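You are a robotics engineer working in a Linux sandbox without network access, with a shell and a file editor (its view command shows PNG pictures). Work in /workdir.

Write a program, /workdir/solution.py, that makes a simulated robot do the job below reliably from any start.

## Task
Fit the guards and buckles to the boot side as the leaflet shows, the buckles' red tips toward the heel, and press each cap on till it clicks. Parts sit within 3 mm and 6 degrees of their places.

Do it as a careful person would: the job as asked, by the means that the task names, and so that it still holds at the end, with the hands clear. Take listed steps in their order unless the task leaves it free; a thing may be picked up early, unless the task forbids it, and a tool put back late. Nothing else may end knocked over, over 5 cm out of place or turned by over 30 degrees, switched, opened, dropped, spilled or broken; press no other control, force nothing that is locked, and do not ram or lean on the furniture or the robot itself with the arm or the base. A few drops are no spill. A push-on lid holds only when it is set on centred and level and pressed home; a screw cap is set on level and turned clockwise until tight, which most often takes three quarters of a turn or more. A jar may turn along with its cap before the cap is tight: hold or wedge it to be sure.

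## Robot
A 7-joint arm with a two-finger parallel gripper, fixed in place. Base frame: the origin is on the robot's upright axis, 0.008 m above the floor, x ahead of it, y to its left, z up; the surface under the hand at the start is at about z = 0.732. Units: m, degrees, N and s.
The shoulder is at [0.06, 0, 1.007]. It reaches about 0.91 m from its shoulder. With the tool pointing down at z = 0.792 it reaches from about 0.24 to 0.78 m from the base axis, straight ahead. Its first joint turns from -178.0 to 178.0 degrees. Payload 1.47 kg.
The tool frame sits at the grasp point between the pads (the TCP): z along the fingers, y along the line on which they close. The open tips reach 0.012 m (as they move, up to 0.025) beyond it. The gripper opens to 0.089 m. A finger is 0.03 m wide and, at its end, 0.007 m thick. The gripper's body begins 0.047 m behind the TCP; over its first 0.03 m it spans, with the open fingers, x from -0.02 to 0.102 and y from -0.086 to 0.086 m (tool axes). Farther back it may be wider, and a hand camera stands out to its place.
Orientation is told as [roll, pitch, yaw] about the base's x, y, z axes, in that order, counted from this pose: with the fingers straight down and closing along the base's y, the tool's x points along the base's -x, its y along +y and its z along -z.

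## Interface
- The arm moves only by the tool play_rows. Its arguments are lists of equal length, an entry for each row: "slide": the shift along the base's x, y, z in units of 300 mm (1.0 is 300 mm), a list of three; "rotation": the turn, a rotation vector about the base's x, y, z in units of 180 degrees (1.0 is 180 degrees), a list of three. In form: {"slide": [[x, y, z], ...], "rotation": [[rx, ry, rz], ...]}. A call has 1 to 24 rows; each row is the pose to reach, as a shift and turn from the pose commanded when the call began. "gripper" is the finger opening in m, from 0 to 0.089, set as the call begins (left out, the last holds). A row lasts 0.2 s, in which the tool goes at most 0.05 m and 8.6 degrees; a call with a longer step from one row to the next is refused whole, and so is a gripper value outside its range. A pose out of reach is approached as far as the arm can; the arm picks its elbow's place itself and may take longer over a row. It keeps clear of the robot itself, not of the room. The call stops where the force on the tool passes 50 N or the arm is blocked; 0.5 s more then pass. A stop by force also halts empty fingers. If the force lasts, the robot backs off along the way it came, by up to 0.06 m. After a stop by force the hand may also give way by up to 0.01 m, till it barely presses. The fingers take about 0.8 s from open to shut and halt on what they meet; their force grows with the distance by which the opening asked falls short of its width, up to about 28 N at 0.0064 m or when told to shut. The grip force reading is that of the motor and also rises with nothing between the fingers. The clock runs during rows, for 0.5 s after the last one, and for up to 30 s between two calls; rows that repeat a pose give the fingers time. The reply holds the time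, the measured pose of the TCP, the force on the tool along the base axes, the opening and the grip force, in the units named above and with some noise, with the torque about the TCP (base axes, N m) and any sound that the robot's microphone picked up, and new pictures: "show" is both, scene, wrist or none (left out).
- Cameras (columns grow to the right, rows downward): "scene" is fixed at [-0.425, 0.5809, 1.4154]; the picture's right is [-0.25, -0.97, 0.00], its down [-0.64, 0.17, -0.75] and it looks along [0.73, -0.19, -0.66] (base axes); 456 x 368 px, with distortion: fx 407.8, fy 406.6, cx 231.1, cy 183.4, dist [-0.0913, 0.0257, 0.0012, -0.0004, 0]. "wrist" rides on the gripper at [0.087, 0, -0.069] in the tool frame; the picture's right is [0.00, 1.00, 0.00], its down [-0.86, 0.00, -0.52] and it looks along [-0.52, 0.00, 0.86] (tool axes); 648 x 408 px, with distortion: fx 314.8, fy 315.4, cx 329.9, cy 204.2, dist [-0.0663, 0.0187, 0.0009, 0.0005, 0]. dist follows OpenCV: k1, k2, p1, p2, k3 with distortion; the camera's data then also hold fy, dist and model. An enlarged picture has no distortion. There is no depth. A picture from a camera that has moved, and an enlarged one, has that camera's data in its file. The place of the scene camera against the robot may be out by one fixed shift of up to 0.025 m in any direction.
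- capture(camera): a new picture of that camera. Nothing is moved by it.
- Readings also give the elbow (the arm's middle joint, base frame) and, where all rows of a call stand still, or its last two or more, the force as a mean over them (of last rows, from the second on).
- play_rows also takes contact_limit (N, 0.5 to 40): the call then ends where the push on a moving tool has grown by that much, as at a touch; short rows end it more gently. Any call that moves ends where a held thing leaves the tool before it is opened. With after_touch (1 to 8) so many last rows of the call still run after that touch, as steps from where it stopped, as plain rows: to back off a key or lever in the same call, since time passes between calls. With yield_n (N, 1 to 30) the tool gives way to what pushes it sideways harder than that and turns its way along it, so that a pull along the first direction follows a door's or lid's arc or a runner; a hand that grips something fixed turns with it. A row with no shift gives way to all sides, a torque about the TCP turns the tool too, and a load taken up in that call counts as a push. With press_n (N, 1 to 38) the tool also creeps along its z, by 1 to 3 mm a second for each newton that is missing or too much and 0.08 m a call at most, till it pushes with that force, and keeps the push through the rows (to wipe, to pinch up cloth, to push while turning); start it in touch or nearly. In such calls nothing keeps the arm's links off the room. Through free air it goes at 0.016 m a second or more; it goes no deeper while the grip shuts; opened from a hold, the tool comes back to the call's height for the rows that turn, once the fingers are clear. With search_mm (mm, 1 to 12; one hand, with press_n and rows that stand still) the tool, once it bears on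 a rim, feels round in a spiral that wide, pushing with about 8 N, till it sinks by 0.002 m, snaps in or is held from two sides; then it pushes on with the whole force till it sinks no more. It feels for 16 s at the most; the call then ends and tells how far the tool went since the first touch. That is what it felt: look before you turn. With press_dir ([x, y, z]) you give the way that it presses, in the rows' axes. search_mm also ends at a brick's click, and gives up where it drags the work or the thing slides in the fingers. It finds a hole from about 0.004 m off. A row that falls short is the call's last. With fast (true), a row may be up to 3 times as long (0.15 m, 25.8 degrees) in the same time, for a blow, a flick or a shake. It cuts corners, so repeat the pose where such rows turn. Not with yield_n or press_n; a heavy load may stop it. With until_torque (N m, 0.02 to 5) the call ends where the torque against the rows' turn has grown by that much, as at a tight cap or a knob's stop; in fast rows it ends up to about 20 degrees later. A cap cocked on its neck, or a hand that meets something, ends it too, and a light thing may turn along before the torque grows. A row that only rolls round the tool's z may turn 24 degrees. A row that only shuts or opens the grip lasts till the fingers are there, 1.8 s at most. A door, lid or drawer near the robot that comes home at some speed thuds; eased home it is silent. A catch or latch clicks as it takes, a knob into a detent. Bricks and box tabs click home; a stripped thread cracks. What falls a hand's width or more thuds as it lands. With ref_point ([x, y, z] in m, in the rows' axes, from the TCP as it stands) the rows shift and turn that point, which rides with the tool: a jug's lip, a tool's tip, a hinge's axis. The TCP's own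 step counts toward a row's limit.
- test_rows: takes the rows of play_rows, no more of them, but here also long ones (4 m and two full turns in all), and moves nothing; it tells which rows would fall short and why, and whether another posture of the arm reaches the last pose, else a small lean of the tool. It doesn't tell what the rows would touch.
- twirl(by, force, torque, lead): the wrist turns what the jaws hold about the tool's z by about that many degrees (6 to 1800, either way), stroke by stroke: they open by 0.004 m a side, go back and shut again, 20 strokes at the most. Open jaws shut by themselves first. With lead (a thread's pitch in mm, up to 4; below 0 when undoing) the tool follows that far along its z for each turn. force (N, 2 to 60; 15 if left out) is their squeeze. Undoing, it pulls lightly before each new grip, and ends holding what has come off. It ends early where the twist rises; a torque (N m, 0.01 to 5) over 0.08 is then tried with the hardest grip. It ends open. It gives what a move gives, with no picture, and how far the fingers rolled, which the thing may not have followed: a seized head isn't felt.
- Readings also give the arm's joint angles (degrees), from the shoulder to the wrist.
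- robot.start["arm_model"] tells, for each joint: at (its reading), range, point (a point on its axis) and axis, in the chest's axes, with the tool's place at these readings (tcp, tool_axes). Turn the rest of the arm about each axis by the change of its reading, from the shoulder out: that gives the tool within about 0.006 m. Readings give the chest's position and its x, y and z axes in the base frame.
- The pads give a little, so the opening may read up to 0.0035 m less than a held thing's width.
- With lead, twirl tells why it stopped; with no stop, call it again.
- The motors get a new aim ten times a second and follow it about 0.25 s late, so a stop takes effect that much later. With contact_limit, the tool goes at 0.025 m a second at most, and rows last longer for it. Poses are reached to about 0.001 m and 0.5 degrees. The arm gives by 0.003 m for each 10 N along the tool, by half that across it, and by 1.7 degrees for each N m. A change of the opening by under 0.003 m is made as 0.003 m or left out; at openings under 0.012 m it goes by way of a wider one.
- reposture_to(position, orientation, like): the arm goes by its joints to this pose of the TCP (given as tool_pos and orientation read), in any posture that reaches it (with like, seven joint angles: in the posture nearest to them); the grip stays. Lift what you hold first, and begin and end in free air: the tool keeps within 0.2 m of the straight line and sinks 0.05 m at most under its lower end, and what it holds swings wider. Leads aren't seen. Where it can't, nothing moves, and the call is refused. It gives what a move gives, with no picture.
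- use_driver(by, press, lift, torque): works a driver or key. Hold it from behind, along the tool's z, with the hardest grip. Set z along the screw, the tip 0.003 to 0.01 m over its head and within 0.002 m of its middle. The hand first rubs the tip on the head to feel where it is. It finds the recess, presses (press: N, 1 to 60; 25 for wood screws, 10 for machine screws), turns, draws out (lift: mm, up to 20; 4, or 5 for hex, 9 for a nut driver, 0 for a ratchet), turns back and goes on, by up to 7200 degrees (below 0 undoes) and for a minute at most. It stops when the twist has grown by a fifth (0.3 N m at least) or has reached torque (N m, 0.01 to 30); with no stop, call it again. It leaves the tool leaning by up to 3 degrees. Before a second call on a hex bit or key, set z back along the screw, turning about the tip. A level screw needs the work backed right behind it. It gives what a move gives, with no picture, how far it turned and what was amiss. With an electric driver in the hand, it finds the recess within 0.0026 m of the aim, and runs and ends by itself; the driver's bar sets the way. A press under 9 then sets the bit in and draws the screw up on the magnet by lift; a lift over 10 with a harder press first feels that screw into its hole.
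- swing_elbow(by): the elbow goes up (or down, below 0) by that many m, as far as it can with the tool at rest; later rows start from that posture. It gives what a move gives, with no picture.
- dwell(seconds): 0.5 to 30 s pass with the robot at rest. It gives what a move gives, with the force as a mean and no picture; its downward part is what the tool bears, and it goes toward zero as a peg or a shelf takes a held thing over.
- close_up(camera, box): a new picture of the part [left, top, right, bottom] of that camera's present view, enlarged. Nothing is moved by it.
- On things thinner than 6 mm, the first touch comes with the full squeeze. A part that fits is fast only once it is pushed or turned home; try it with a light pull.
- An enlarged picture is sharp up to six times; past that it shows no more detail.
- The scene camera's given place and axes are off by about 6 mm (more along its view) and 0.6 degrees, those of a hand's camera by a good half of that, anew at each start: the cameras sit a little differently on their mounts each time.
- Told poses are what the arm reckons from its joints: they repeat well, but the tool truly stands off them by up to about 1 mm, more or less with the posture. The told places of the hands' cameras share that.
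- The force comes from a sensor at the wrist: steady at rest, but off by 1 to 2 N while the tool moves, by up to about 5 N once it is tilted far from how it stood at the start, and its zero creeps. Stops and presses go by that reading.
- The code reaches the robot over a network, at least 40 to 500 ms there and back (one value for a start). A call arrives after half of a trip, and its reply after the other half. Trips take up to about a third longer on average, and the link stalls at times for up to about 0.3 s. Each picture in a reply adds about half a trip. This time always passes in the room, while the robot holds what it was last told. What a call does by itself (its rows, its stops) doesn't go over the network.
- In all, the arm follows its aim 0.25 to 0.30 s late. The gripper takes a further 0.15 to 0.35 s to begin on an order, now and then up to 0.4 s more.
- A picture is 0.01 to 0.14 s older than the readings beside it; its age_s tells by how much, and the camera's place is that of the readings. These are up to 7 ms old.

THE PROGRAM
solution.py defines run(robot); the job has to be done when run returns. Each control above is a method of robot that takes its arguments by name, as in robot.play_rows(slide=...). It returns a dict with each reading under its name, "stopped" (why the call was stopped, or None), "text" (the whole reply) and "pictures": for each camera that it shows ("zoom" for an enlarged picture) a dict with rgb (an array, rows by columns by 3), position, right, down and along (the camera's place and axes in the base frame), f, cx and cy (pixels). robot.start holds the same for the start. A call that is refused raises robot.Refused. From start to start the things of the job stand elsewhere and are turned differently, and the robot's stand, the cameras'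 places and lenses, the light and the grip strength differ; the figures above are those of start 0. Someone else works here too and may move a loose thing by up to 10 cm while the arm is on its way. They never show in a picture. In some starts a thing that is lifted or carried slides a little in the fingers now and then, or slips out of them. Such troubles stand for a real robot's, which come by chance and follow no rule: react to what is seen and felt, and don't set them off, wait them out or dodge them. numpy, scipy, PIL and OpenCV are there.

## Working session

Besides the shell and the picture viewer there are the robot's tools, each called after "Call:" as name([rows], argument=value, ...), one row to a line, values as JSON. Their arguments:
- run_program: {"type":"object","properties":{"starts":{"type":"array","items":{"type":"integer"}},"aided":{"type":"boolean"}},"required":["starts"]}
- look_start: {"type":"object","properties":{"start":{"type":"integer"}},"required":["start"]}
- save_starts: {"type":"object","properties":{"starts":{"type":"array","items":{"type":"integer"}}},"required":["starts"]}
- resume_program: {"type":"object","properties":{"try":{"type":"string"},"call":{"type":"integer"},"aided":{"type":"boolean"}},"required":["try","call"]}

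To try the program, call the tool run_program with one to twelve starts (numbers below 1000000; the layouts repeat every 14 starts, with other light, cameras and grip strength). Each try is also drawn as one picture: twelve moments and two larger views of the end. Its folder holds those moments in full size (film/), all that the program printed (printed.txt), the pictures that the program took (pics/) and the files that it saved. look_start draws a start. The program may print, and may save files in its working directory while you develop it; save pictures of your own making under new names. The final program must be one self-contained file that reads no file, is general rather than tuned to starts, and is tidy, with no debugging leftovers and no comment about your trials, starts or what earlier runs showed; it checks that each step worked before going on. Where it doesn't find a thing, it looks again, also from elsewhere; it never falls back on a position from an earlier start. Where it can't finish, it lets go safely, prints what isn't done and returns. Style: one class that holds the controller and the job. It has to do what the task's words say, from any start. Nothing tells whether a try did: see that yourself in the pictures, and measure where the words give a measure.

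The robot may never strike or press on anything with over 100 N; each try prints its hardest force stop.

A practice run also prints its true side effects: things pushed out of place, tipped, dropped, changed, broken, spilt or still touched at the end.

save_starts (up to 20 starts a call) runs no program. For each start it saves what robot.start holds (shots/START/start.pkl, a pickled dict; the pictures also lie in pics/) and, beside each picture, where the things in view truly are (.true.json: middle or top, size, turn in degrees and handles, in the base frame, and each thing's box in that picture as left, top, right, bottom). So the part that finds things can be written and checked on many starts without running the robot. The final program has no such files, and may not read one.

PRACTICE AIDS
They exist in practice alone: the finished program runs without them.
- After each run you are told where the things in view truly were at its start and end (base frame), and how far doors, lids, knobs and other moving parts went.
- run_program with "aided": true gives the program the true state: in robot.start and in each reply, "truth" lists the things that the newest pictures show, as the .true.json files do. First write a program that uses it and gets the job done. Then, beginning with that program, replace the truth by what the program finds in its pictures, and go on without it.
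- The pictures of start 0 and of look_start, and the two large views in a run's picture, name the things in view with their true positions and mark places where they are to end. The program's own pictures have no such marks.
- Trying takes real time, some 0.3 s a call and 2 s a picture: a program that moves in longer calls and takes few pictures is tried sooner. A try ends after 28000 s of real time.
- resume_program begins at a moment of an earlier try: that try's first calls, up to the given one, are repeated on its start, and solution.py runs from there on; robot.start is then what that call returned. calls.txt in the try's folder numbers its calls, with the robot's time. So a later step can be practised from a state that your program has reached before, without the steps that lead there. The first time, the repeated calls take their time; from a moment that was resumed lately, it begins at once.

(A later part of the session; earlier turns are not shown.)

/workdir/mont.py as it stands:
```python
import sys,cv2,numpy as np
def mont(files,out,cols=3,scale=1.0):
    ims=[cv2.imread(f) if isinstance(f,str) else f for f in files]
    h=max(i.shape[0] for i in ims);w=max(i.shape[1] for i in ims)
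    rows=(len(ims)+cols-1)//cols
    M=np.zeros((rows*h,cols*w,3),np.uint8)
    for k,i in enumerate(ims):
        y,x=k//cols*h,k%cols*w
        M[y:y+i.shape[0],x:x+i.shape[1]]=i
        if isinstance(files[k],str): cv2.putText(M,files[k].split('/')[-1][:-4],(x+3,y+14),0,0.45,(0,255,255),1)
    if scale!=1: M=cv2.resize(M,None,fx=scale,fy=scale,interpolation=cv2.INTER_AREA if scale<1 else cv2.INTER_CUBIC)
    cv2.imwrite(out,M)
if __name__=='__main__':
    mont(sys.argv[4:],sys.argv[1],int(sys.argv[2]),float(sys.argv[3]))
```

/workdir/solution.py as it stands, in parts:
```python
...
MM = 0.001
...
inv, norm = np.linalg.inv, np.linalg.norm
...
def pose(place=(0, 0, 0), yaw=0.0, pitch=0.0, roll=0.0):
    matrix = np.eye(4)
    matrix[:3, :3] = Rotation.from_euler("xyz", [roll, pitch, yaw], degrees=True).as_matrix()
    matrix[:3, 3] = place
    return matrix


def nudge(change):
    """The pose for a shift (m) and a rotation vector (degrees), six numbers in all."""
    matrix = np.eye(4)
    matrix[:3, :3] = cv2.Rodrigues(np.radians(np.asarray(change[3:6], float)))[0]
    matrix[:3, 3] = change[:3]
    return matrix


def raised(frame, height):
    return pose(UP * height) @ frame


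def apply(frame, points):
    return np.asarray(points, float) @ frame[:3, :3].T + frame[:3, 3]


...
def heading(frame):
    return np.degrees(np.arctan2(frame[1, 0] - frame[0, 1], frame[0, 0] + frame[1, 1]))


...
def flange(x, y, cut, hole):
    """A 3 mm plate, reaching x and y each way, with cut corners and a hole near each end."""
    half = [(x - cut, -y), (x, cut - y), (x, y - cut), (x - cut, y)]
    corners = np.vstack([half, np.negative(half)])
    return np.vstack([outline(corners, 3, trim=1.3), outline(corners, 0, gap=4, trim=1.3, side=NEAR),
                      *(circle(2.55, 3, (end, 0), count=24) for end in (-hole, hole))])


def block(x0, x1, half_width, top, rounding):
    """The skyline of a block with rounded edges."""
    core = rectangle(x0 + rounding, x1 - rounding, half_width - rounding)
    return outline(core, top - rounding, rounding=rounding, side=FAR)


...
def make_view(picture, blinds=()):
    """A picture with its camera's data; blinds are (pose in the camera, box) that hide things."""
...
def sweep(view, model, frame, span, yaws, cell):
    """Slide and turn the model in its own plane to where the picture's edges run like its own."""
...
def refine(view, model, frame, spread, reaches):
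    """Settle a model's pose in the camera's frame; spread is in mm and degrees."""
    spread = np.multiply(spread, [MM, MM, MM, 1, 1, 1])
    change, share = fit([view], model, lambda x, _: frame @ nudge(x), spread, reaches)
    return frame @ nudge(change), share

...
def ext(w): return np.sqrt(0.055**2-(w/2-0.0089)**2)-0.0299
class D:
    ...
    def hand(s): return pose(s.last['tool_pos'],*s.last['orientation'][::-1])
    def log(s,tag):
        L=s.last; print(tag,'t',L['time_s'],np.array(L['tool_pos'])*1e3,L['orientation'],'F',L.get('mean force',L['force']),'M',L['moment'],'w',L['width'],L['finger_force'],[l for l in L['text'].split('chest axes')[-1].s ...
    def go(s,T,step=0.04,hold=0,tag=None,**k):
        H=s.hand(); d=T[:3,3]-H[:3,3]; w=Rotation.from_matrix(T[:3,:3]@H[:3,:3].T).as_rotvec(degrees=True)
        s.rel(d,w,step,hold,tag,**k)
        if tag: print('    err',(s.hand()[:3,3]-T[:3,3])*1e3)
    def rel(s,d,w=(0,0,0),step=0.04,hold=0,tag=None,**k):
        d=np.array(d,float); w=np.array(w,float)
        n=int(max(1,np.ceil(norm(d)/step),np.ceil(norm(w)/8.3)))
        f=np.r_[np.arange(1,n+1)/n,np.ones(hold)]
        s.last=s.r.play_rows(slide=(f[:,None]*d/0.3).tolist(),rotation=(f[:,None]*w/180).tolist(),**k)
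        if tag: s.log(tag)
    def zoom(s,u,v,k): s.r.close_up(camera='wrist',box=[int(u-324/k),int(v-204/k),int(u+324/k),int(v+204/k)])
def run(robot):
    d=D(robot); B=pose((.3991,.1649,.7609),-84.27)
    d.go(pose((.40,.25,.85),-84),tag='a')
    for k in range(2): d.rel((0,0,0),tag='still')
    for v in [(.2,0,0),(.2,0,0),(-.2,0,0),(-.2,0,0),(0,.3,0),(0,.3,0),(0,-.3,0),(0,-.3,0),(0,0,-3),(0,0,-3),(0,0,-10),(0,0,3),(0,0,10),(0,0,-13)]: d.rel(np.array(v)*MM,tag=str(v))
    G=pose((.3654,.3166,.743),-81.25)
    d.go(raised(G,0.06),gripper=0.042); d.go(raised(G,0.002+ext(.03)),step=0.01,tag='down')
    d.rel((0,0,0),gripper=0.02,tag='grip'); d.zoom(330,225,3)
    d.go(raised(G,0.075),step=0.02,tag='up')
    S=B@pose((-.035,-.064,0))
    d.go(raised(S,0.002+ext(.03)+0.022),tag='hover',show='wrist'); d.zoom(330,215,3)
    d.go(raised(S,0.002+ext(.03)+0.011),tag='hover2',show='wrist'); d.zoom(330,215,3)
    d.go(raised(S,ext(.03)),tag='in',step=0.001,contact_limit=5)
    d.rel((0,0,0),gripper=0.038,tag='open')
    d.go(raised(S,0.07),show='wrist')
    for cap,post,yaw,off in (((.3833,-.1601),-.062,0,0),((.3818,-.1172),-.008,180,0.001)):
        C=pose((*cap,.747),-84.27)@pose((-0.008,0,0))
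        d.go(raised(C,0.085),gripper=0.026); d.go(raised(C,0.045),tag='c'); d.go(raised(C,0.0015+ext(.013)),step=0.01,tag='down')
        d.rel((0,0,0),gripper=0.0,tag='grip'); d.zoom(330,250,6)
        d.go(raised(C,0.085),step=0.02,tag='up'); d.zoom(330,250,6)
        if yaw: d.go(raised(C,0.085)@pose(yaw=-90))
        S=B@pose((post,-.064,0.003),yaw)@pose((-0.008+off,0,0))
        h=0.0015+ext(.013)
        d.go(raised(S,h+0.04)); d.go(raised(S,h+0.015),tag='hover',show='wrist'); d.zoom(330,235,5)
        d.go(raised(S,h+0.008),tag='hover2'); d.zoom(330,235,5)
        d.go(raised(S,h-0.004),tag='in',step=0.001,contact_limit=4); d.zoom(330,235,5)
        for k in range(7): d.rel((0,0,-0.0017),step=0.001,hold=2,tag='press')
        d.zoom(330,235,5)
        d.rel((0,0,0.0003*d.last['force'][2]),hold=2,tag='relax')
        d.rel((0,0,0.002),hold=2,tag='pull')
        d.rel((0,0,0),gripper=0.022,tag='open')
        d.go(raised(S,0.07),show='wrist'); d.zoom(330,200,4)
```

Call:
run_program(starts=[10])

```text
start 10: the program ran to its end; ended at 101 s after 84 calls; force stops 0; side effects: none; picture: runs/006_start10/film.png
truly, at the start (base frame, m): blue heel guard middle [0.365, 0.317, 0.75], turned -81.0 degrees; white toe slider middle [0.513, 0.326, 0.75], turned -35.0 degrees; lever buckle middle [0.477, 0.45, 0.75], turned 0.0 degrees; lever buckle middle [0.369, 0.448, 0.75], turned 80.0 degrees; lever buckle middle [0.528, 0.538, 0.75], turned -4.0 degrees; yellow ankle pad middle [0.53, -0.097, 0.747], turned 131.0 degrees; grey ankle disc middle [0.683, -0.226, 0.748], turned 52.0 degrees; brass rivet cap middle [0.339, -0.119, 0.752], turned -88.0 degrees; brass rivet cap middle [0.34, -0.162, 0.752], turned -88.0 degrees; brass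 rivet cap middle [0.342, -0.205, 0.752], turned -88.0 degrees; brass rivet cap middle [0.343, -0.248, 0.752], turned -88.0 degrees; brass rivet cap middle [0.382, -0.117, 0.752], turned -88.0 degrees; brass rivet cap middle [0.383, -0.16, 0.752], turned -88.0 degrees; brass rivet cap middle [0.385, -0.203, 0.752], turned -88.0 degrees; brass rivet cap middle [0.386, -0.246, 0.752], turned -88.0 degrees; brass rivet cap middle [0.424, -0.115, 0.752], turned -88.0 degrees
truly, at the end (base frame, m): blue heel guard middle [0.331, 0.194, 0.768], turned -85.0 degrees; white toe slider middle [0.513, 0.326, 0.75], turned -35.0 degrees; lever buckle middle [0.477, 0.45, 0.75], turned 0.0 degrees; lever buckle middle [0.369, 0.448, 0.75], turned 80.0 degrees; lever buckle middle [0.528, 0.538, 0.75], turned -4.0 degrees; yellow ankle pad middle [0.53, -0.097, 0.747], turned 131.0 degrees; grey ankle disc middle [0.683, -0.226, 0.748], turned 52.0 degrees; brass rivet cap middle [0.339, -0.119, 0.752], turned -88.0 degrees; brass rivet cap middle [0.34, -0.162, 0.752], turned -88.0 degrees; brass rivet cap middle [0.342, -0.205, 0.752], turned -88.0 degrees; brass rivet cap middle [0.343, -0.248, 0.752], turned -88.0 degrees; brass rivet cap middle [0.334, 0.166, 0.77], turned 87.0 degrees; brass rivet cap middle [0.329, 0.22, 0.77], turned -93.0 degrees; brass rivet cap middle [0.385, -0.203, 0.752], turned -88.0 degrees; brass rivet cap middle [0.386, -0.246, 0.752], turned -88.0 degrees; brass rivet cap middle [0.424, -0.115, 0.752], turned -88.0 degrees
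.1 [] []
pull t 63.7 [328.2 228.7 789.4] [-0.1, 0.1, -84.0] F [-1.81, 1.69, -1.37] M [0.12, 0.04, 0.02] w 0.0128 27.9 [] []
open t 65.0 [329.1 228.7 790.5] [0.3, -0.1, -84.0] F [-0.53, 0.6, -0.54] M [-0.01, -0.01, 0.0] w 0.0219 0.1 [] []
c t 70.0 [ 380.9 -108.2  792.3] [-0.1, -0.2, -84.4] F [-0.1, 0.1, -0.1] M [-0.01, -0.02, 0.01] w 0.026 0.1 [] []
    err [-0.1   1.04  0.3 ]
down t 71.1 [ 380.8 -109.1  774.1] [0.0, 0.0, -84.2] F [-0.2, 0.0, 0.1] M [0.02, -0.02, 0.01] w 0.026 0.0 [] []
    err [-0.2   0.14  0.55]
grip t 72.6 [ 381.7 -109.4  774. ] [0.0, 0.0, -84.2] F [-0.22, -0.01, 0.04] M [0.01, -0.05, 0.0] w 0.0128 28.3 [] []
up t 74.2 [ 379.9 -109.1  831.7] [0.0, 0.0, -84.1] F [0.1, 0.0, -0.2] M [0.0, 0.0, 0.0] w 0.0128 28.0 [] []
    err [-1.1   0.14 -0.3 ]
hover t 81.4 [335.1 158.9 805.3] [-0.1, 0.2, 96.0] F [-0.1, -0.2, -0.2] M [0.04, -0.01, 0.0] w 0.0128 28.1 [] []
    err [-0.22 -0.61 -0.15]
hover2 t 82.7 [335.  159.2 798.2] [-0.1, 0.2, 95.4] F [-0.2, -0.1, -0.2] M [0.02, -0.02, 0.0] w 0.0128 28.0 [] []
    err [-0.32 -0.31 -0.25]
in t 84.8 [335.7 159.9 795.9] [-0.1, 0.2, 95.5] F [-0.4, -0.2, 0.0] M [-0.02, -0.03, 0.01] w 0.0128 27.7 ["stopped in row 6: the force on the tool changed by as much as was asked; the commanded pose now lies on the row's line, as far along as the tool got"] []
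    err [0.38 0.39 9.45]
press t 86.5 [335.6 159.2 795.1] [0.3, -0.1, 96.0] F [-0.98, -0.59, 2.51] M [-0.02, -0.01, 0.01] w 0.0128 27.9 [] []
press t 88.1 [335.7 158.9 793.2] [0.2, -0.1, 95.9] F [-0.6, -0.42, 0.95] M [-0.01, -0.01, 0.0] w 0.0128 27.9 [] []
press t 89.6 [335.7 158.9 792.9] [0.3, -0.1, 96.0] F [-2.34, -1.27, 5.01] M [0.02, 0.03, 0.02] w 0.0128 27.6 [] []
press t 91.1 [335.8 158.9 792.8] [0.3, -0.2, 96.0] F [-3.5, -1.96, 8.1] M [0.02, 0.07, 0.03] w 0.0128 27.7 [] []
press t 92.6 [335.8 159.  792.1] [0.3, -0.2, 96.0] F [-5.39, -2.92, 12.72] M [0.03, 0.1, 0.04] w 0.0128 27.8 [] []
press t 94.2 [335.4 158.9 790.7] [0.3, -0.2, 96.1] F [-5.74, -3.23, 13.25] M [0.03, 0.1, 0.06] w 0.0128 28.0 ['heard: snap'] []
press t 95.7 [335.5 159.3 789.5] [0.3, -0.2, 96.0] F [-5.58, -2.89, 14.27] M [0.03, 0.1, 0.06] w 0.0128 27.4 [] []
relax t 97.3 [335.4 159.3 789.6] [0.3, -0.1, 96.0] F [-1.35, -0.66, 3.28] M [0.04, 0.01, 0.02] w 0.0128 27.8 [] []
pull t 98.6 [335.4 159.4 789.5] [0.3, -0.1, 96.0] F [0.77, 0.62, -2.75] M [0.04, -0.04, 0.01] w 0.0128 27.9 [] []
open t 99.9 [335.2 159.4 790.6] [0.2, -0.1, 95.5] F [0.06, 0.14, -1.23] M [0.03, -0.03, 0.0] w 0.0219 0.0 [] []
```

```bash
cd /workdir; cut -c1-260 runs/006_start10/printed.txt | sed 's/ \[\] \[\]//' | tr -s ' '; python3 mont.py tmp/m.png 4 0.72 $(ls runs/006_start10/pics/*zoom.png | head -16)
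```

```text
a t 3.0 [400.2 249.4 849.6] [-0.2, -0.2, -83.9] F [0.0, 0.0, 0.0] M [0.0, 0.0, 0.0] w 0.0887 0.0
 err [ 0.2 -0.6 -0.4]
still t 3.9 [399.8 249.7 849.9] [-0.2, -0.2, -83.8] F [-0.03, 0.04, 0.03] M [0.01, 0.0, 0.01] w 0.0887 0.1
still t 4.8 [399.8 249.7 849.8] [-0.2, -0.2, -83.8] F [-0.02, 0.02, 0.03] M [0.0, -0.01, 0.0] w 0.0887 0.0
(0.2, 0, 0) t 5.8 [399.8 249.7 849.8] [-0.2, -0.2, -83.8] F [-0.1, 0.1, 0.1] M [-0.01, -0.01, 0.01] w 0.0887 0.1
(0.2, 0, 0) t 6.7 [400.2 250.8 849.7] [-0.2, -0.2, -83.8] F [-0.1, 0.0, 0.0] M [0.01, -0.02, -0.01] w 0.0887 0.1
(-0.2, 0, 0) t 7.7 [400.2 250.7 849.7] [-0.2, -0.2, -83.8] F [0.0, 0.1, 0.1] M [0.0, -0.01, 0.0] w 0.0887 0.0
(-0.2, 0, 0) t 8.6 [400.2 250.7 849.7] [-0.2, -0.2, -83.8] F [-0.1, 0.0, 0.0] M [0.0, -0.02, 0.0] w 0.0887 0.0
(0, 0.3, 0) t 9.5 [400.2 250.7 849.7] [-0.2, -0.2, -83.8] F [0.0, 0.0, 0.0] M [0.01, -0.02, -0.01] w 0.0887 0.2
(0, 0.3, 0) t 10.4 [400.2 250.7 849.7] [-0.2, -0.2, -83.8] F [-0.1, 0.1, 0.0] M [0.0, -0.03, -0.01] w 0.0887 0.0
(0, -0.3, 0) t 11.4 [400.2 250.7 849.7] [-0.2, -0.2, -83.8] F [0.0, 0.1, 0.1] M [0.0, -0.01, 0.0] w 0.0887 0.1
(0, -0.3, 0) t 12.3 [400.2 250.7 849.7] [-0.2, -0.2, -83.8] F [-0.1, -0.1, 0.1] M [0.02, -0.03, 0.0] w 0.0887 0.1
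(0, 0, -3) t 13.2 [400. 249.7 846.7] [-0.2, -0.2, -83.8] F [0.0, 0.0, 0.1] M [0.02, -0.01, -0.01] w 0.0887 0.1
(0, 0, -3) t 14.1 [399.8 249.7 844.4] [-0.2, -0.2, -83.8] F [0.0, 0.0, 0.0] M [0.02, 0.0, 0.0] w 0.0887 0.1
(0, 0, -10) t 15.1 [400.4 250.1 833.9] [-0.2, -0.2, -83.8] F [0.0, 0.1, 0.0] M [-0.01, -0.02, -0.01] w 0.0887 0.1
(0, 0, 3) t 16.0 [400.5 250. 837.4] [-0.1, -0.1, -83.8] F [-0.2, -0.1, 0.0] M [0.02, -0.03, 0.0] w 0.0887 0.0
(0, 0, 10) t 16.9 [400. 249.7 846.9] [-0.2, -0.2, -83.8] F [0.1, 0.1, -0.2] M [-0.01, 0.0, 0.0] w 0.0887 0.0
(0, 0, -13) t 17.8 [400.7 250.1 833.8] [-0.2, -0.2, -83.8] F [0.0, 0.0, 0.1] M [0.0, -0.02, 0.01] w 0.0887 0.1
down t 21.2 [366.1 316.9 769.8] [0.2, -0.4, -81.4] F [0.0, 0.2, 0.1] M [-0.01, -0.03, 0.01] w 0.0417 0.1
 err [0.7 0.3 0.04]
grip t 22.8 [365.8 316.6 770.6] [0.2, -0.2, -81.4] F [-0.06, 0.04, 1.57] M [0.05, 0.03, -0.01] w 0.0281 24.4
up t 24.3 [365.2 316.3 817.6] [-0.2, 0.0, -81.4] F [-0.1, -0.1, -0.4] M [0.03, -0.02, -0.02] w 0.0281 24.1
 err [-0.2 -0.3 -0.4]
hover t 25.9 [331.6 193.5 809.3] [0.0, 0.2, -84.2] F [0.0, 0.0, -0.2] M [0.0, 0.0, 0.0] w 0.0281 24.6
 err [-0.33 0.16 -0.36]
hover2 t 27.1 [332.3 193. 798.4] [0.1, -0.3, -84.1] F [0.0, 0.2, -0.3] M [-0.03, -0.02, 0.01] w 0.0281 24.7
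 err [ 0.37 -0.34 -0.26]
in t 29.3 [332.2 193.3 796.3] [0.2, -0.2, -84.1] F [0.0, 0.0, -0.1] M [0.01, 0.0, 0.01] w 0.0281 24.3 ["stopped in row 6: the force on the tool changed by as much as was asked; the commanded pose now lies on the row's line, as far along as the tool got"] []
 err [ 0.27 -0.04 10.64]
open t 30.6 [332.2 193.3 796.3] [0.2, -0.3, -84.1] F [-0.04, 0.01, 0.05] M [0.0, -0.01, 0.01] w 0.0381 0.1
c t 35.9 [ 382.4 -151.7 791.9] [0.1, 0.1, -84.5] F [0.3, -0.1, -0.1] M [0.01, 0.02, 0.0] w 0.026 0.1
 err [-0.1 0.44 -0.1 ]
down t 37.0 [ 382.7 -151.7 773. ] [-0.3, -0.3, -84.0] F [0.0, 0.0, -0.1] M [0.0, -0.02, 0.0] w 0.026 0.1
 err [ 0.2 0.44 -0.55]
grip t 39.4 [ 382.4 -152.5 773.3] [-0.3, -0.3, -84.0] F [0.0, 0.03, 0.0] M [0.0, -0.01, 0.01] w 0.0128 28.0
up t 40.9 [ 382.6 -152.5 832.1] [0.0, 0.1, -84.0] F [-0.1, 0.0, 0.0] M [0.01, -0.02, 0.0] w 0.0128 28.2
 err [ 0.1 -0.36 0.1 ]
hover t 46.5 [327.5 228.5 805.4] [0.0, 0.1, -84.5] F [-0.1, 0.0, 0.0] M [0.01, -0.03, 0.01] w 0.0128 27.6
 err [-0.93 0.34 -0.05]
hover2 t 47.7 [329. 228.1 798.7] [0.0, 0.2, -84.0] F [0.0, 0.0, -0.2] M [-0.01, -0.01, 0.01] w 0.0128 28.5
 err [ 0.57 -0.06 0.25]
in t 49.9 [328.5 228.2 794.3] [0.0, 0.1, -84.0] F [-0.4, 0.0, 0.4] M [0.01, 0.0, 0.0] w 0.0128 27.3 ["stopped in row 6: the force on the tool changed by as much as was asked; the commanded pose now lies on the row's line, as far along as the tool got"] []
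 err [0.07 0.04 7.85]
press t 51.7 [328.6 228.3 792.6] [0.0, 0.1, -84.0] F [-0.71, -0.18, 1.36] M [-0.01, 0.0, 0.01] w 0.0128 28.4
press t 53.2 [328.6 228.4 792.1] [0.0, 0.1, -84.0] F [-0.91, -0.41, 2.39] M [-0.04, 0.0, 0.0] w 0.0128 27.5
press t 54.7 [328.7 228.5 792. ] [0.0, 0.0, -84.0] F [-2.53, -1.57, 7.42] M [-0.12, 0.04, -0.02] w 0.0128 27.6
press t 56.3 [328.7 228.7 791.9] [0.0, -0.2, -84.1] F [-3.33, -2.31, 10.21] M [-0.15, 0.06, -0.03] w 0.0128 27.5
press t 57.8 [328.4 228.9 790.8] [0.0, -0.2, -84.1] F [-4.45, -2.96, 13.07] M [-0.2, 0.06, -0.03] w 0.0128 27.5
press t 59.3 [328.3 228.7 789.4] [-0.1, -0.1, -84.0] F [-5.25, -2.83, 12.8] M [-0.09, 0.14, -0.03] w 0.0128 28.0 ['heard: snap'] []
press t 60.8 [328.3 228.8 789.4] [-0.1, -0.1, -84.1] F [-7.77, -3.69, 18.32] M [-0.16, 0.17, -0.05] w 0.0128 27.8
relax t 62.4 [328.2 228.8 789.4] [0.0, 0.0, -84.0] F [-3.11, 0.01, 3.93] M [0.03, 0.04, -0.02] w 0.0128 28.1
pull t 63.7 [328.2 228.7 789.4] [-0.1, 0.1, -84.0] F [-1.81, 1.69, -1.37] M [0.12, 0.04, 0.02] w 0.0128 27.9
open t 65.0 [329.1 228.7 790.5] [0.3, -0.1, -84.0] F [-0.53, 0.6, -0.54] M [-0.01, -0.01, 0.0] w 0.0219 0.1
c t 70.0 [ 380.9 -108.2 792.3] [-0.1, -0.2, -84.4] F [-0.1, 0.1, -0.1] M [-0.01, -0.02, 0.01] w 0.026 0.1
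 err [-0.1 1.04 0.3 ]
down t 71.1 [ 380.8 -109.1 774.1] [0.0, 0.0, -84.2] F [-0.2, 0.0, 0.1] M [0.02, -0.02, 0.01] w 0.026 0.0
 err [-0.2 0.14 0.55]
grip t 72.6 [ 381.7 -109.4 774. ] [0.0, 0.0, -84.2] F [-0.22, -0.01, 0.04] M [0.01, -0.05, 0.0] w 0.0128 28.3
up t 74.2 [ 379.9 -109.1 831.7] [0.0, 0.0, -84.1] F [0.1, 0.0, -0.2] M [0.0, 0.0, 0.0] w 0.0128 28.0
 err [-1.1 0.14 -0.3 ]
hover t 81.4 [335.1 158.9 805.3] [-0.1, 0.2, 96.0] F [-0.1, -0.2, -0.2] M [0.04, -0.01, 0.0] w 0.0128 28.1
 err [-0.22 -0.61 -0.15]
hover2 t 82.7 [335. 159.2 798.2] [-0.1, 0.2, 95.4] F [-0.2, -0.1, -0.2] M [0.02, -0.02, 0.0] w 0.0128 28.0
 err [-0.32 -0.31 -0.25]
in t 84.8 [335.7 159.9 795.9] [-0.1, 0.2, 95.5] F [-0.4, -0.2, 0.0] M [-0.02, -0.03, 0.01] w 0.0128 27.7 ["stopped in row 6: the force on the tool changed by as much as was asked; the commanded pose now lies on the row's line, as far along as the tool got"] []
 err [0.38 0.39 9.45]
press t 86.5 [335.6 159.2 795.1] [0.3, -0.1, 96.0] F [-0.98, -0.59, 2.51] M [-0.02, -0.01, 0.01] w 0.0128 27.9
press t 88.1 [335.7 158.9 793.2] [0.2, -0.1, 95.9] F [-0.6, -0.42, 0.95] M [-0.01, -0.01, 0.0] w 0.0128 27.9
press t 89.6 [335.7 158.9 792.9] [0.3, -0.1, 96.0] F [-2.34, -1.27, 5.01] M [0.02, 0.03, 0.02] w 0.0128 27.6
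press t 91.1 [335.8 158.9 792.8] [0.3, -0.2, 96.0] F [-3.5, -1.96, 8.1] M [0.02, 0.07, 0.03] w 0.0128 27.7
press t 92.6 [335.8 159. 792.1] [0.3, -0.2, 96.0] F [-5.39, -2.92, 12.72] M [0.03, 0.1, 0.04] w 0.0128 27.8
press t 94.2 [335.4 158.9 790.7] [0.3, -0.2, 96.1] F [-5.74, -3.23, 13.25] M [0.03, 0.1, 0.06] w 0.0128 28.0 ['heard: snap'] []
press t 95.7 [335.5 159.3 789.5] [0.3, -0.2, 96.0] F [-5.58, -2.89, 14.27] M [0.03, 0.1, 0.06] w 0.0128 27.4
relax t 97.3 [335.4 159.3 789.6] [0.3, -0.1, 96.0] F [-1.35, -0.66, 3.28] M [0.04, 0.01, 0.02] w 0.0128 27.8
pull t 98.6 [335.4 159.4 789.5] [0.3, -0.1, 96.0] F [0.77, 0.62, -2.75] M [0.04, -0.04, 0.01] w 0.0128 27.9
open t 99.9 [335.2 159.4 790.6] [0.2, -0.1, 95.5] F [0.06, 0.14, -1.23] M [0.03, -0.03, 0.0] w 0.0219 0.0
```

View /workdir/tmp/m.png

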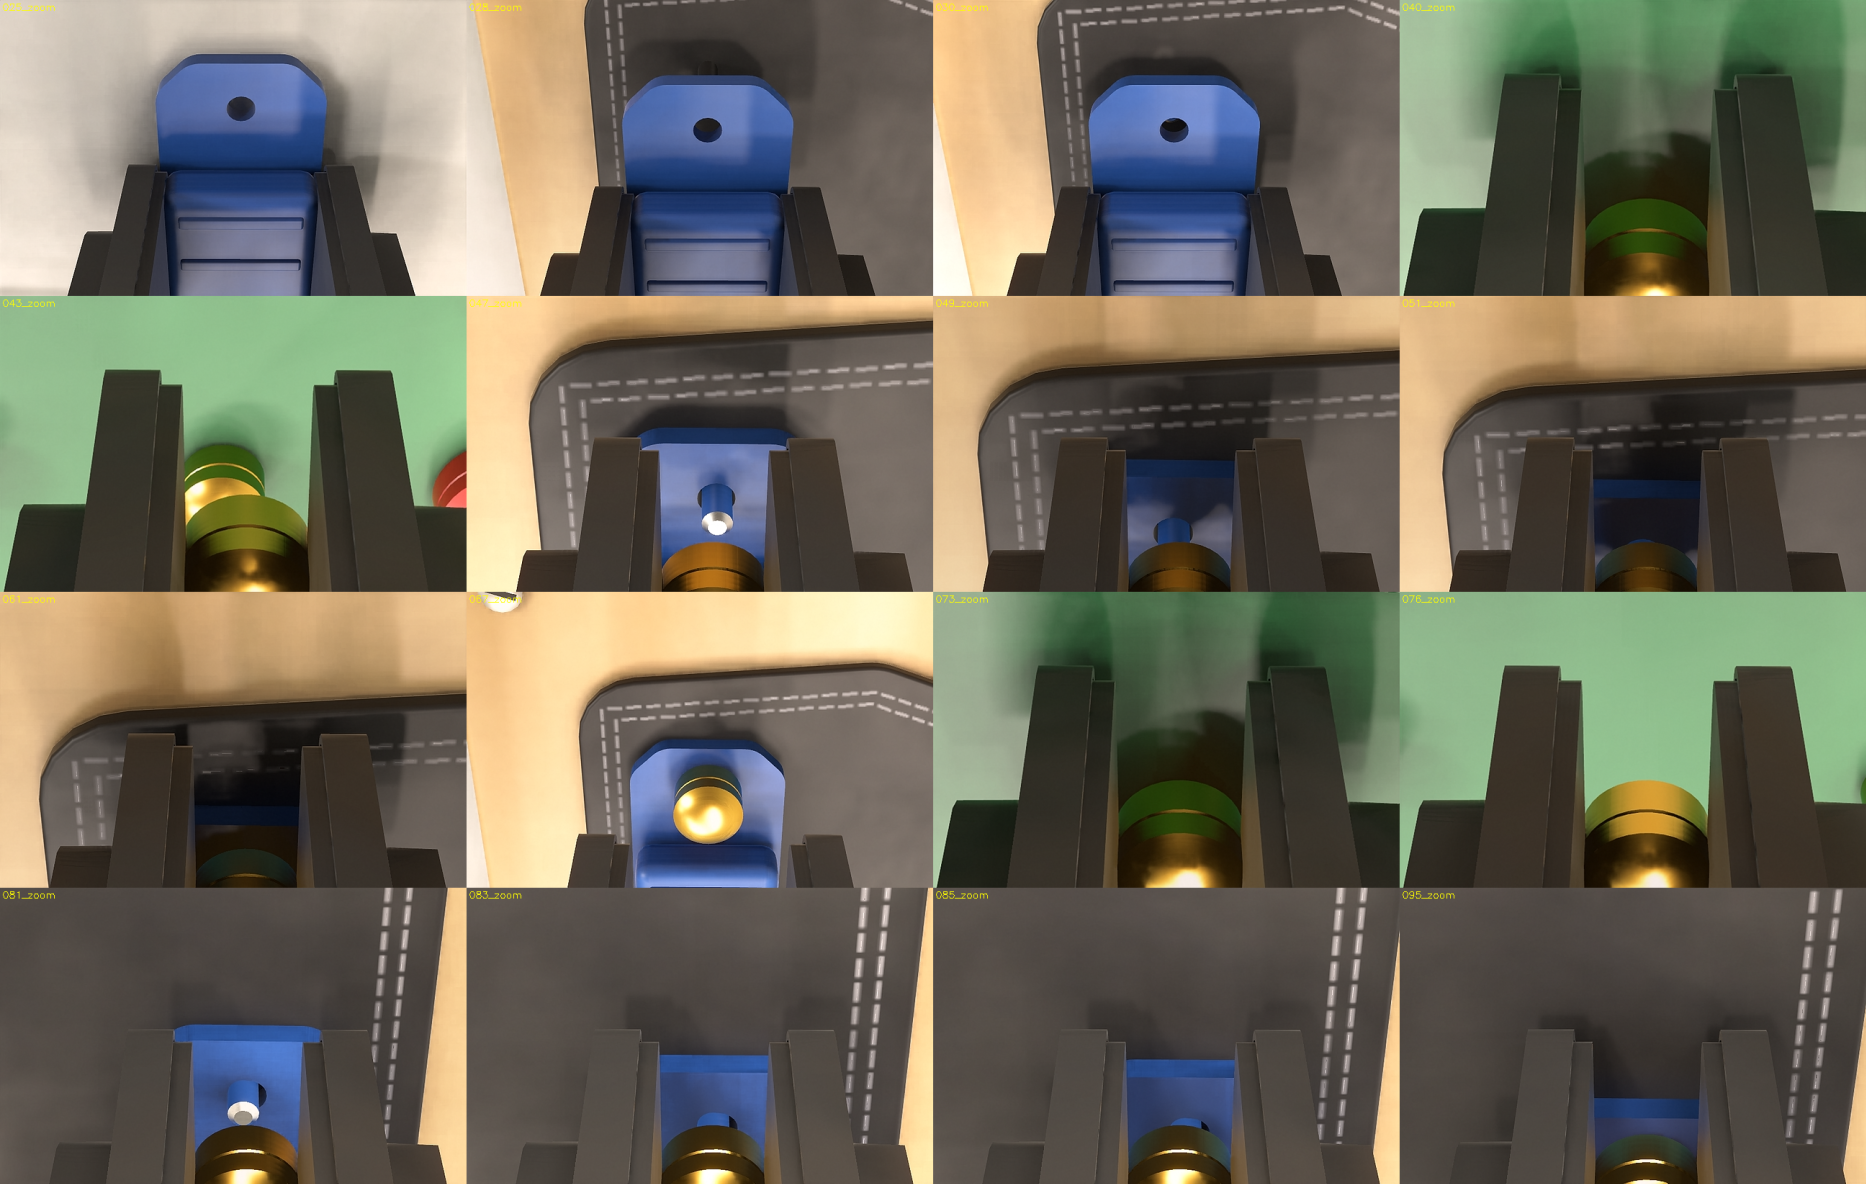

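```bash
cd /workdir; python3 - <<'E'
s=open('solution.py').read()
s=s[:s.index('def run(robot)')]
s=s.replace("""L=s.last; print(tag,'t',L['time_s'],np.array(L['tool_pos'])*1e3,L['orientation'],'F',L.get('mean force',L['force']),'M',L['moment'],'w',L['width'],L['finger_force'],[l for l in L['text'].split('chest axes')[-1].split('\\n')[1:]],[ (k,L[k]) for k in L if 'sound' in k])""",
"""L=s.last; print(tag,L['time_s'],apply(inv(s.ref),L['tool_pos'])*1e3,'F',np.round(L.get('mean force',L['force']),1),*[l[:30] if 'stopped in row' in l else l for l in L['text'].split('chest axes')[-1].split('\\n')[1:]],L.get('heard',''))""")
s=s.replace("        if tag: print('    err',(s.hand()[:3,3]-T[:3,3])*1e3)\n","")
open('exp_base.py','w').write(s)
s+='''
def run(robot):
    d=D(robot); B=pose((.3991,.1649,.7609),-84.27); d.ref=B
    M=SimpleNamespace(edges=np.vstack([flange(36.05,15.05,6.1,27),block(-15,15,14,13.4,2.6)]),hides=[((-14.5,-13.5,0),(14.5,13.5,12))],level=3)
    fix=nudge([-.000561,.002296,-.007082,-.037,.005,-.188])
    def inhand():
        v=make_view(robot.close_up(camera='wrist',box=[200,170,460,334])['pictures']['zoom'],)
        C=inv(v.told@fix)@d.hand(); v.blinds=[(C,((-15,14,-25),(15,21,20))),(C,((-15,-21,-25),(15,-14,20)))]
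        F,s=refine(v,M,C@pose((0,0,-.027)),(2,1,2,1,4,1),(2,1,.5,.3,.2)); H=inv(C)@F
        print('   held',H[:3,3]*1e3,Rotation.from_matrix(H[:3,:3]).as_euler('xyz',degrees=True),round(s,2))
    G=pose((.3654,.3166,.743),-81.25)
    d.go(raised(G,0.06),gripper=0.042); d.go(raised(G,0.002+ext(.03)),step=0.01)
    d.rel((0,0,0),gripper=0.0); inhand()
    d.go(raised(G,0.075),step=0.02)
    S=raised(B@pose((-.035,-.064,0)),0.002+ext(.03)); d.ref=S
    d.go(raised(S,0.025))
    for mode in 'abc':
      for off in ((0,0),(.8,0),(0,-.8),(-1.5,0),(0,1.5)):
        print(mode,off); T=S@pose((off[0]*MM,off[1]*MM,0))
        d.go(raised(T,0.012))
        d.go(raised(T,-0.001),tag=' in',step=0.001,contact_limit=4)
        if d.hand()[2,3]-S[2,3]>0.002:
            if mode=='a':
                for k in range(2): d.rel((0,0,-0.0009),hold=2,tag='  push')
            if mode=='b':
                a=np.arange(1,25)*np.pi/4; r=np.linspace(0.4,1.8,24)*MM
                d.last=robot.play_rows(slide=(np.c_[r*np.cos(a),r*np.sin(a),0*a]/0.3).tolist(),rotation=[[0,0,0]]*24,press_n=2.5); d.log('  wig')
            if mode=='c':
                d.last=robot.play_rows(slide=[[0,0,0]]*3,rotation=[[0,0,0]]*3,press_n=4,search_mm=3); d.log('  search')
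        d.rel((0,0,S[2,3]+0.014-d.hand()[2,3]),step=0.004); inhand()
    d.go(raised(S,0.012)); d.go(raised(S,0),tag=' in',step=0.001,contact_limit=8)
    d.rel((0,0,0),gripper=0.038,tag='open')
    d.go(raised(S,0.05))
    for cap,post,yaw,off in (((.3833,-.1601),-.062,0,0),):
        C=pose((*cap,.747),-84.27)@pose((-0.008,0,0)); h=0.0015+ext(.013)
        d.go(raised(C,0.085),gripper=0.026); d.go(raised(C,0.045)); d.go(raised(C,h),step=0.01)
        d.rel((0,0,0),gripper=0.0)
        d.go(raised(C,0.085),step=0.02); d.zoom(330,285,6)
        S=raised(B@pose((post,-.064,0.003),yaw)@pose((-0.008,0,0)),h); d.ref=S
        d.go(raised(S,0.04)); d.go(raised(S,0.016)); d.zoom(330,275,5)
        for off in ((0,0),(1,0),(0,-1),(-1.7,0),(0,1.7),(2.5,0),(0,0)):
            print('cap',off); T=S@pose((off[0]*MM,off[1]*MM,0))
            d.rel((0,0,S[2,3]+0.009-d.hand()[2,3]),step=0.004); d.go(raised(T,0.008))
            d.go(raised(T,0),tag=' in',step=0.001,contact_limit=4)
            if d.hand()[2,3]-S[2,3]>0.003:
                for k in range(2): d.rel((0,0,-0.0009),hold=2,tag='  push')
            if d.hand()[2,3]-S[2,3]>0.004:
                d.last=robot.play_rows(slide=[[0,0,0]]*3,rotation=[[0,0,0]]*3,press_n=4,search_mm=4); d.log('  search')
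        d.rel((0,0,0),gripper=0.022,tag='open')
        d.go(raised(S,0.018)); d.zoom(330,255,5); d.rel((0,0,0),gripper=0.0,tag='shut')
        d.go(raised(S,0.0),step=0.001,contact_limit=10,tag='press')
        d.go(raised(S,-0.003),step=0.001,contact_limit=25,tag='press')
        d.go(raised(S,-0.006),step=0.001,contact_limit=38,tag='press')
        d.go(raised(S,0.025)); d.rel((0,0,0),gripper=0.03); d.zoom(330,235,5)
'''
open('solution.py','w').write(s)
E
```

```text
(no output)
```

Call:
run_program(starts=[10])

```text
start 10: the program ran to its end; ended at 206 s after 123 calls; force stops 0; side effects: none; picture: runs/007_start10/film.png
truly, at the start (base frame, m): blue heel guard middle [0.365, 0.317, 0.75], turned -81.0 degrees; white toe slider middle [0.513, 0.326, 0.75], turned -35.0 degrees; lever buckle middle [0.477, 0.45, 0.75], turned 0.0 degrees; lever buckle middle [0.369, 0.448, 0.75], turned 80.0 degrees; lever buckle middle [0.528, 0.538, 0.75], turned -4.0 degrees; yellow ankle pad middle [0.53, -0.097, 0.747], turned 131.0 degrees; grey ankle disc middle [0.683, -0.226, 0.748], turned 52.0 degrees; brass rivet cap middle [0.339, -0.119, 0.752], turned -88.0 degrees; brass rivet cap middle [0.34, -0.162, 0.752], turned -88.0 degrees; brass rivet cap middle [0.342, -0.205, 0.752], turned -88.0 degrees; brass rivet cap middle [0.343, -0.248, 0.752], turned -88.0 degrees; brass rivet cap middle [0.382, -0.117, 0.752], turned -88.0 degrees; brass rivet cap middle [0.383, -0.16, 0.752], turned -88.0 degrees; brass rivet cap middle [0.385, -0.203, 0.752], turned -88.0 degrees; brass rivet cap middle [0.386, -0.246, 0.752], turned -88.0 degrees; brass rivet cap middle [0.424, -0.115, 0.752], turned -88.0 degrees
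truly, at the end (base frame, m): blue heel guard middle [0.295, 0.346, 0.75], turned -83.0 degrees; white toe slider middle [0.513, 0.326, 0.75], turned -35.0 degrees; lever buckle middle [0.477, 0.45, 0.75], turned 0.0 degrees; lever buckle middle [0.369, 0.448, 0.75], turned 80.0 degrees; lever buckle middle [0.528, 0.538, 0.75], turned -4.0 degrees; yellow ankle pad middle [0.53, -0.097, 0.747], turned 131.0 degrees; grey ankle disc middle [0.683, -0.226, 0.748], turned 52.0 degrees; brass rivet cap middle [0.339, -0.119, 0.752], turned -88.0 degrees; brass rivet cap middle [0.34, -0.162, 0.752], turned -88.0 degrees; brass rivet cap middle [0.342, -0.205, 0.752], turned -88.0 degrees; brass rivet cap middle [0.343, -0.248, 0.752], turned -88.0 degrees; brass rivet cap middle [0.382, -0.117, 0.752], turned -88.0 degrees; brass rivet cap middle [0.329, 0.22, 0.77], turned -92.0 degrees; brass rivet cap middle [0.385, -0.203, 0.752], turned -88.0 degrees; brass rivet cap middle [0.386, -0.246, 0.752], turned -88.0 degrees; brass rivet cap middle [0.425, -0.115, 0.752], turned -88.0 degrees
1 0.1] 
   held [ -1.54  -0.46 -24.53] [-0.25  0.09  0.73] 0.14
c (0, 0)
 in 75.1 [ 0.19  0.56 -0.36] F [ 0.   0.2 -0.1] 
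   held [ -1.03   0.02 -25.99] [-0.27 -2.37  0.47] 0.18
c (0.8, 0)
 in 81.3 [ 1.   -0.43 -1.86] F [-0.1  0.1 -0.1] 
   held [  0.54   0.32 -26.5 ] [-0.33  0.35 -0.27] 0.18
c (0, -0.8)
 in 87.6 [ 0.43 -1.07 -1.16] F [-0.1  0.2  0. ] 
   held [ -0.55   0.22 -26.88] [-0.76 -3.03 -0.38] 0.18
c (-1.5, 0)
 in 93.8 [-2.04  0.38 -1.06] F [-0.2  0.   0.1] 
   held [ -0.67  -0.01 -27.32] [-0.34 -1.42  0.2 ] 0.18
c (0, 1.5)
 in 99.8 [ 0.29  1.55 -0.36] F [-0.2 -0.1 -0.1] 
   held [ -2.83  -0.23 -24.26] [-0.16  1.29  0.68] 0.12
 in 105.7 [-0.44  0.22 -0.46] F [-0.1  0.  -0.1] 
open 107.2 [-0.45  0.12 -0.46] F [-0.2  0.   0. ] 
cap (0, 0)
 in 125.6 [-0.55 -0.08  3.65] F [-0.1 -0.1  0.2] stopped in row 6: the force on 
  push 126.9 [-0.18 -0.41  2.75] F [-0.1 -0.2  0. ] 
  push 128.2 [-0.39 -0.49  1.65] F [-0.1 -0.2 -0. ] 
cap (1, 0)
 in 132.2 [0.87 0.08 4.25] F [-0.4  0.1  0.1] stopped in row 7: the force on 
  push 133.6 [0.57 0.11 3.95] F [-1.   0.1  2.1] 
  push 134.9 [0.56 0.01 3.85] F [-1.1  1.1  2. ] 
cap (0, -1)
 in 139.4 [ 0.13 -0.35  1.65] F [0.1 0.2 0.5] stopped in row 8: the force on 
cap (-1.7, 0)
 in 143.1 [-1.69 -0.46  5.15] F [-0.2 -0.5  0.1] stopped in row 5: the force on 
  push 144.4 [-1.56 -0.18  4.95] F [-0.1 -1.1  1.8] 
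  push 145.8 [-1.38 -0.3   4.75] F [ 0.8 -1.7  1.8] 
  search 154.3 [-0.15 -0.12  1.65] F [-0.6 -1.1  3.6] stopped in row 3: it sank and  
cap (0, 1.7)
 in 157.9 [-0.05  1.88  5.35] F [-0.3  0.   0.3] stopped in row 4: the force on 
  push 159.3 [-0.23  2.1   5.35] F [-0.7 -0.4  2.5] 
  push 160.6 [-0.59  2.54  5.45] F [-0.  -1.4  4.6] 
  search 170.1 [0.38 0.13 1.45] F [-0.5 -0.6  3.7] stopped in row 3: it sank and  
cap (2.5, 0)
 in 173.8 [ 2.36 -0.17  5.15] F [-0.4 -0.1  0.2] stopped in row 5: the force on 
  push 175.2 [2.19 0.15 5.15] F [-0.7 -0.5  2.5] 
  push 176.5 [2.11 0.36 5.15] F [-1.4 -1.1  5.1] 
  search 184.1 [-0.31 -0.7   1.35] F [-0.2 -0.4  3.9] stopped in row 3: it sank and  
cap (0, 0)
 in 188.9 [-0.16 -0.22  1.25] F [-0.2 -0.1  0.7] stopped in row 9: the force on 
open 190.2 [-0.16 -0.22  1.25] F [-0.1 -0.2  0.2] 
shut 192.7 [ 0.37  0.03 17.95] F [-0.2 -0.2 -0. ] 
press 196.2 [-0.4   0.41  9.55] F [-0.6 -0.8  1.8] stopped in row 14: the force o 
press 199.7 [-0.54  1.03  8.55] F [-0.6 -0.5  1.3] heard: snap stopped in row 13: the force o snap
press 203.4 [-0.59  1.54  8.05] F [-9.6 -7.1 36. ]
```

```bash
cd /workdir; sed '/^cap/,$d' runs/007_start10/printed.txt | cut -c1-300 | tr -s ' '; python3 mont.py tmp/m.png 4 0.72 $(ls runs/007_start10/pics/*zoom.png | tail -8)
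```

```text
 held [ -0.78 0.11 -25.71] [0.24 0.14 0.42] 0.12
a (0, 0)
 in 13.3 [ 0.73 -0.1 -1.46] F [ 0.1 0. -0.1] 
 held [ -0.37 0.49 -24.7 ] [-0.24 1.9 -0.31] 0.2
a (0.8, 0)
 in 19.3 [ 0.96 0.18 -0.66] F [ 0. -0.1 -0.1] 
 held [ -0.27 0.04 -26.26] [-0.16 -0.32 0.1 ] 0.16
a (0, -0.8)
 in 25.6 [-0.13 -0.62 -0.46] F [ 0.1 -0.1 0.1] 
 held [ -0.52 -0.12 -26.99] [-0.08 -0.28 0.12] 0.13
a (-1.5, 0)
 in 31.8 [-1.42 0.52 -1.76] F [-0.1 0. 0.2] 
 held [ -0.66 -0.09 -27.03] [ 0.3 -2.51 0.57] 0.14
a (0, 1.5)
 in 38.0 [ 0.05 1.18 -0.66] F [-0.1 -0.2 0.1] 
 held [ -1.44 0.02 -25.56] [ 0.26 -0.64 0.51] 0.12
b (0, 0)
 in 44.3 [ 0.14 0.06 -1.46] F [ 0. -0.1 0.1] 
 held [ -1.02 -0.24 -25.66] [-0.49 -0.65 0.25] 0.15
b (0.8, 0)
 in 50.5 [ 1.54 -0.08 -0.76] F [-0.1 -0.1 0. ] 
 held [ 1.05 0.31 -27.03] [-0.25 0.03 -0.05] 0.16
b (0, -0.8)
 in 56.8 [ 0.21 -0.25 -0.56] F [-0.1 0. 0. ] 
 held [ -0.39 0.06 -27.11] [-0.45 -2.98 0.18] 0.19
b (-1.5, 0)
 in 63.0 [-1.8 -0.25 -1.16] F [-0.1 0.1 0. ] 
 held [ -0.75 -0.07 -26.83] [ 1.26 -2.13 0.24] 0.15
b (0, 1.5)
 in 69.0 [ 0.8 1.6 -0.36] F [0.1 0.1 0.1] 
 held [ -1.54 -0.46 -24.53] [-0.25 0.09 0.73] 0.14
c (0, 0)
 in 75.1 [ 0.19 0.56 -0.36] F [ 0. 0.2 -0.1] 
 held [ -1.03 0.02 -25.99] [-0.27 -2.37 0.47] 0.18
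c (0.8, 0)
 in 81.3 [ 1. -0.43 -1.86] F [-0.1 0.1 -0.1] 
 held [ 0.54 0.32 -26.5 ] [-0.33 0.35 -0.27] 0.18
c (0, -0.8)
 in 87.6 [ 0.43 -1.07 -1.16] F [-0.1 0.2 0. ] 
 held [ -0.55 0.22 -26.88] [-0.76 -3.03 -0.38] 0.18
c (-1.5, 0)
 in 93.8 [-2.04 0.38 -1.06] F [-0.2 0. 0.1] 
 held [ -0.67 -0.01 -27.32] [-0.34 -1.42 0.2 ] 0.18
c (0, 1.5)
 in 99.8 [ 0.29 1.55 -0.36] F [-0.2 -0.1 -0.1] 
 held [ -2.83 -0.23 -24.26] [-0.16 1.29 0.68] 0.12
 in 105.7 [-0.44 0.22 -0.46] F [-0.1 0. -0.1] 
open 107.2 [-0.45 0.12 -0.46] F [-0.2 0. 0. ] 
```

View /workdir/tmp/m.png

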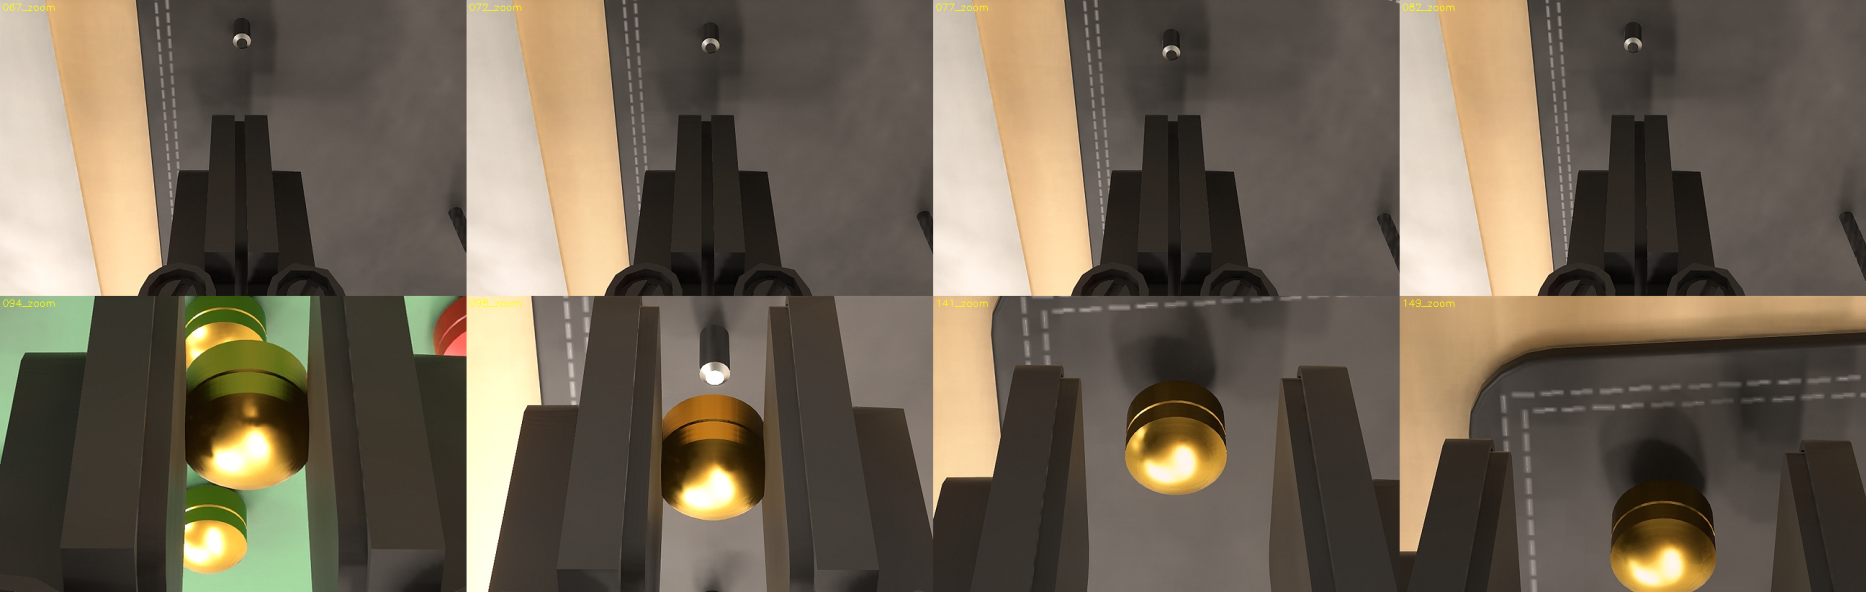

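```bash
cd /workdir; python3 - <<'E'
s=open('solution.py').read()
s=s[:s.index("    for cap,post,yaw,off in")]
s=s.replace("""    d.go(raised(G,0.06),gripper=0.042); d.go""","""    d.go(raised(G,0.12),gripper=0.089,show='wrist',hold=2)
    v=make_view(d.last['pictures']['wrist']); C=v.told@fix
    F,sc=sweep(v,M,inv(C)@G,0.1,range(-30,31,3),0.001); F,sh=refine(v,M,F,(2,2,.5,.2,.2,3),(2,1,.5)); G=C@F; G=pose(G[:3,3],heading(G)); print(G[:3,3]*1e3,sc,sh)
    d.go(raised(G,0.06),gripper=0.042); d.go""")
open('solution.py','w').write(s)
E
```

```text
(no output)
```

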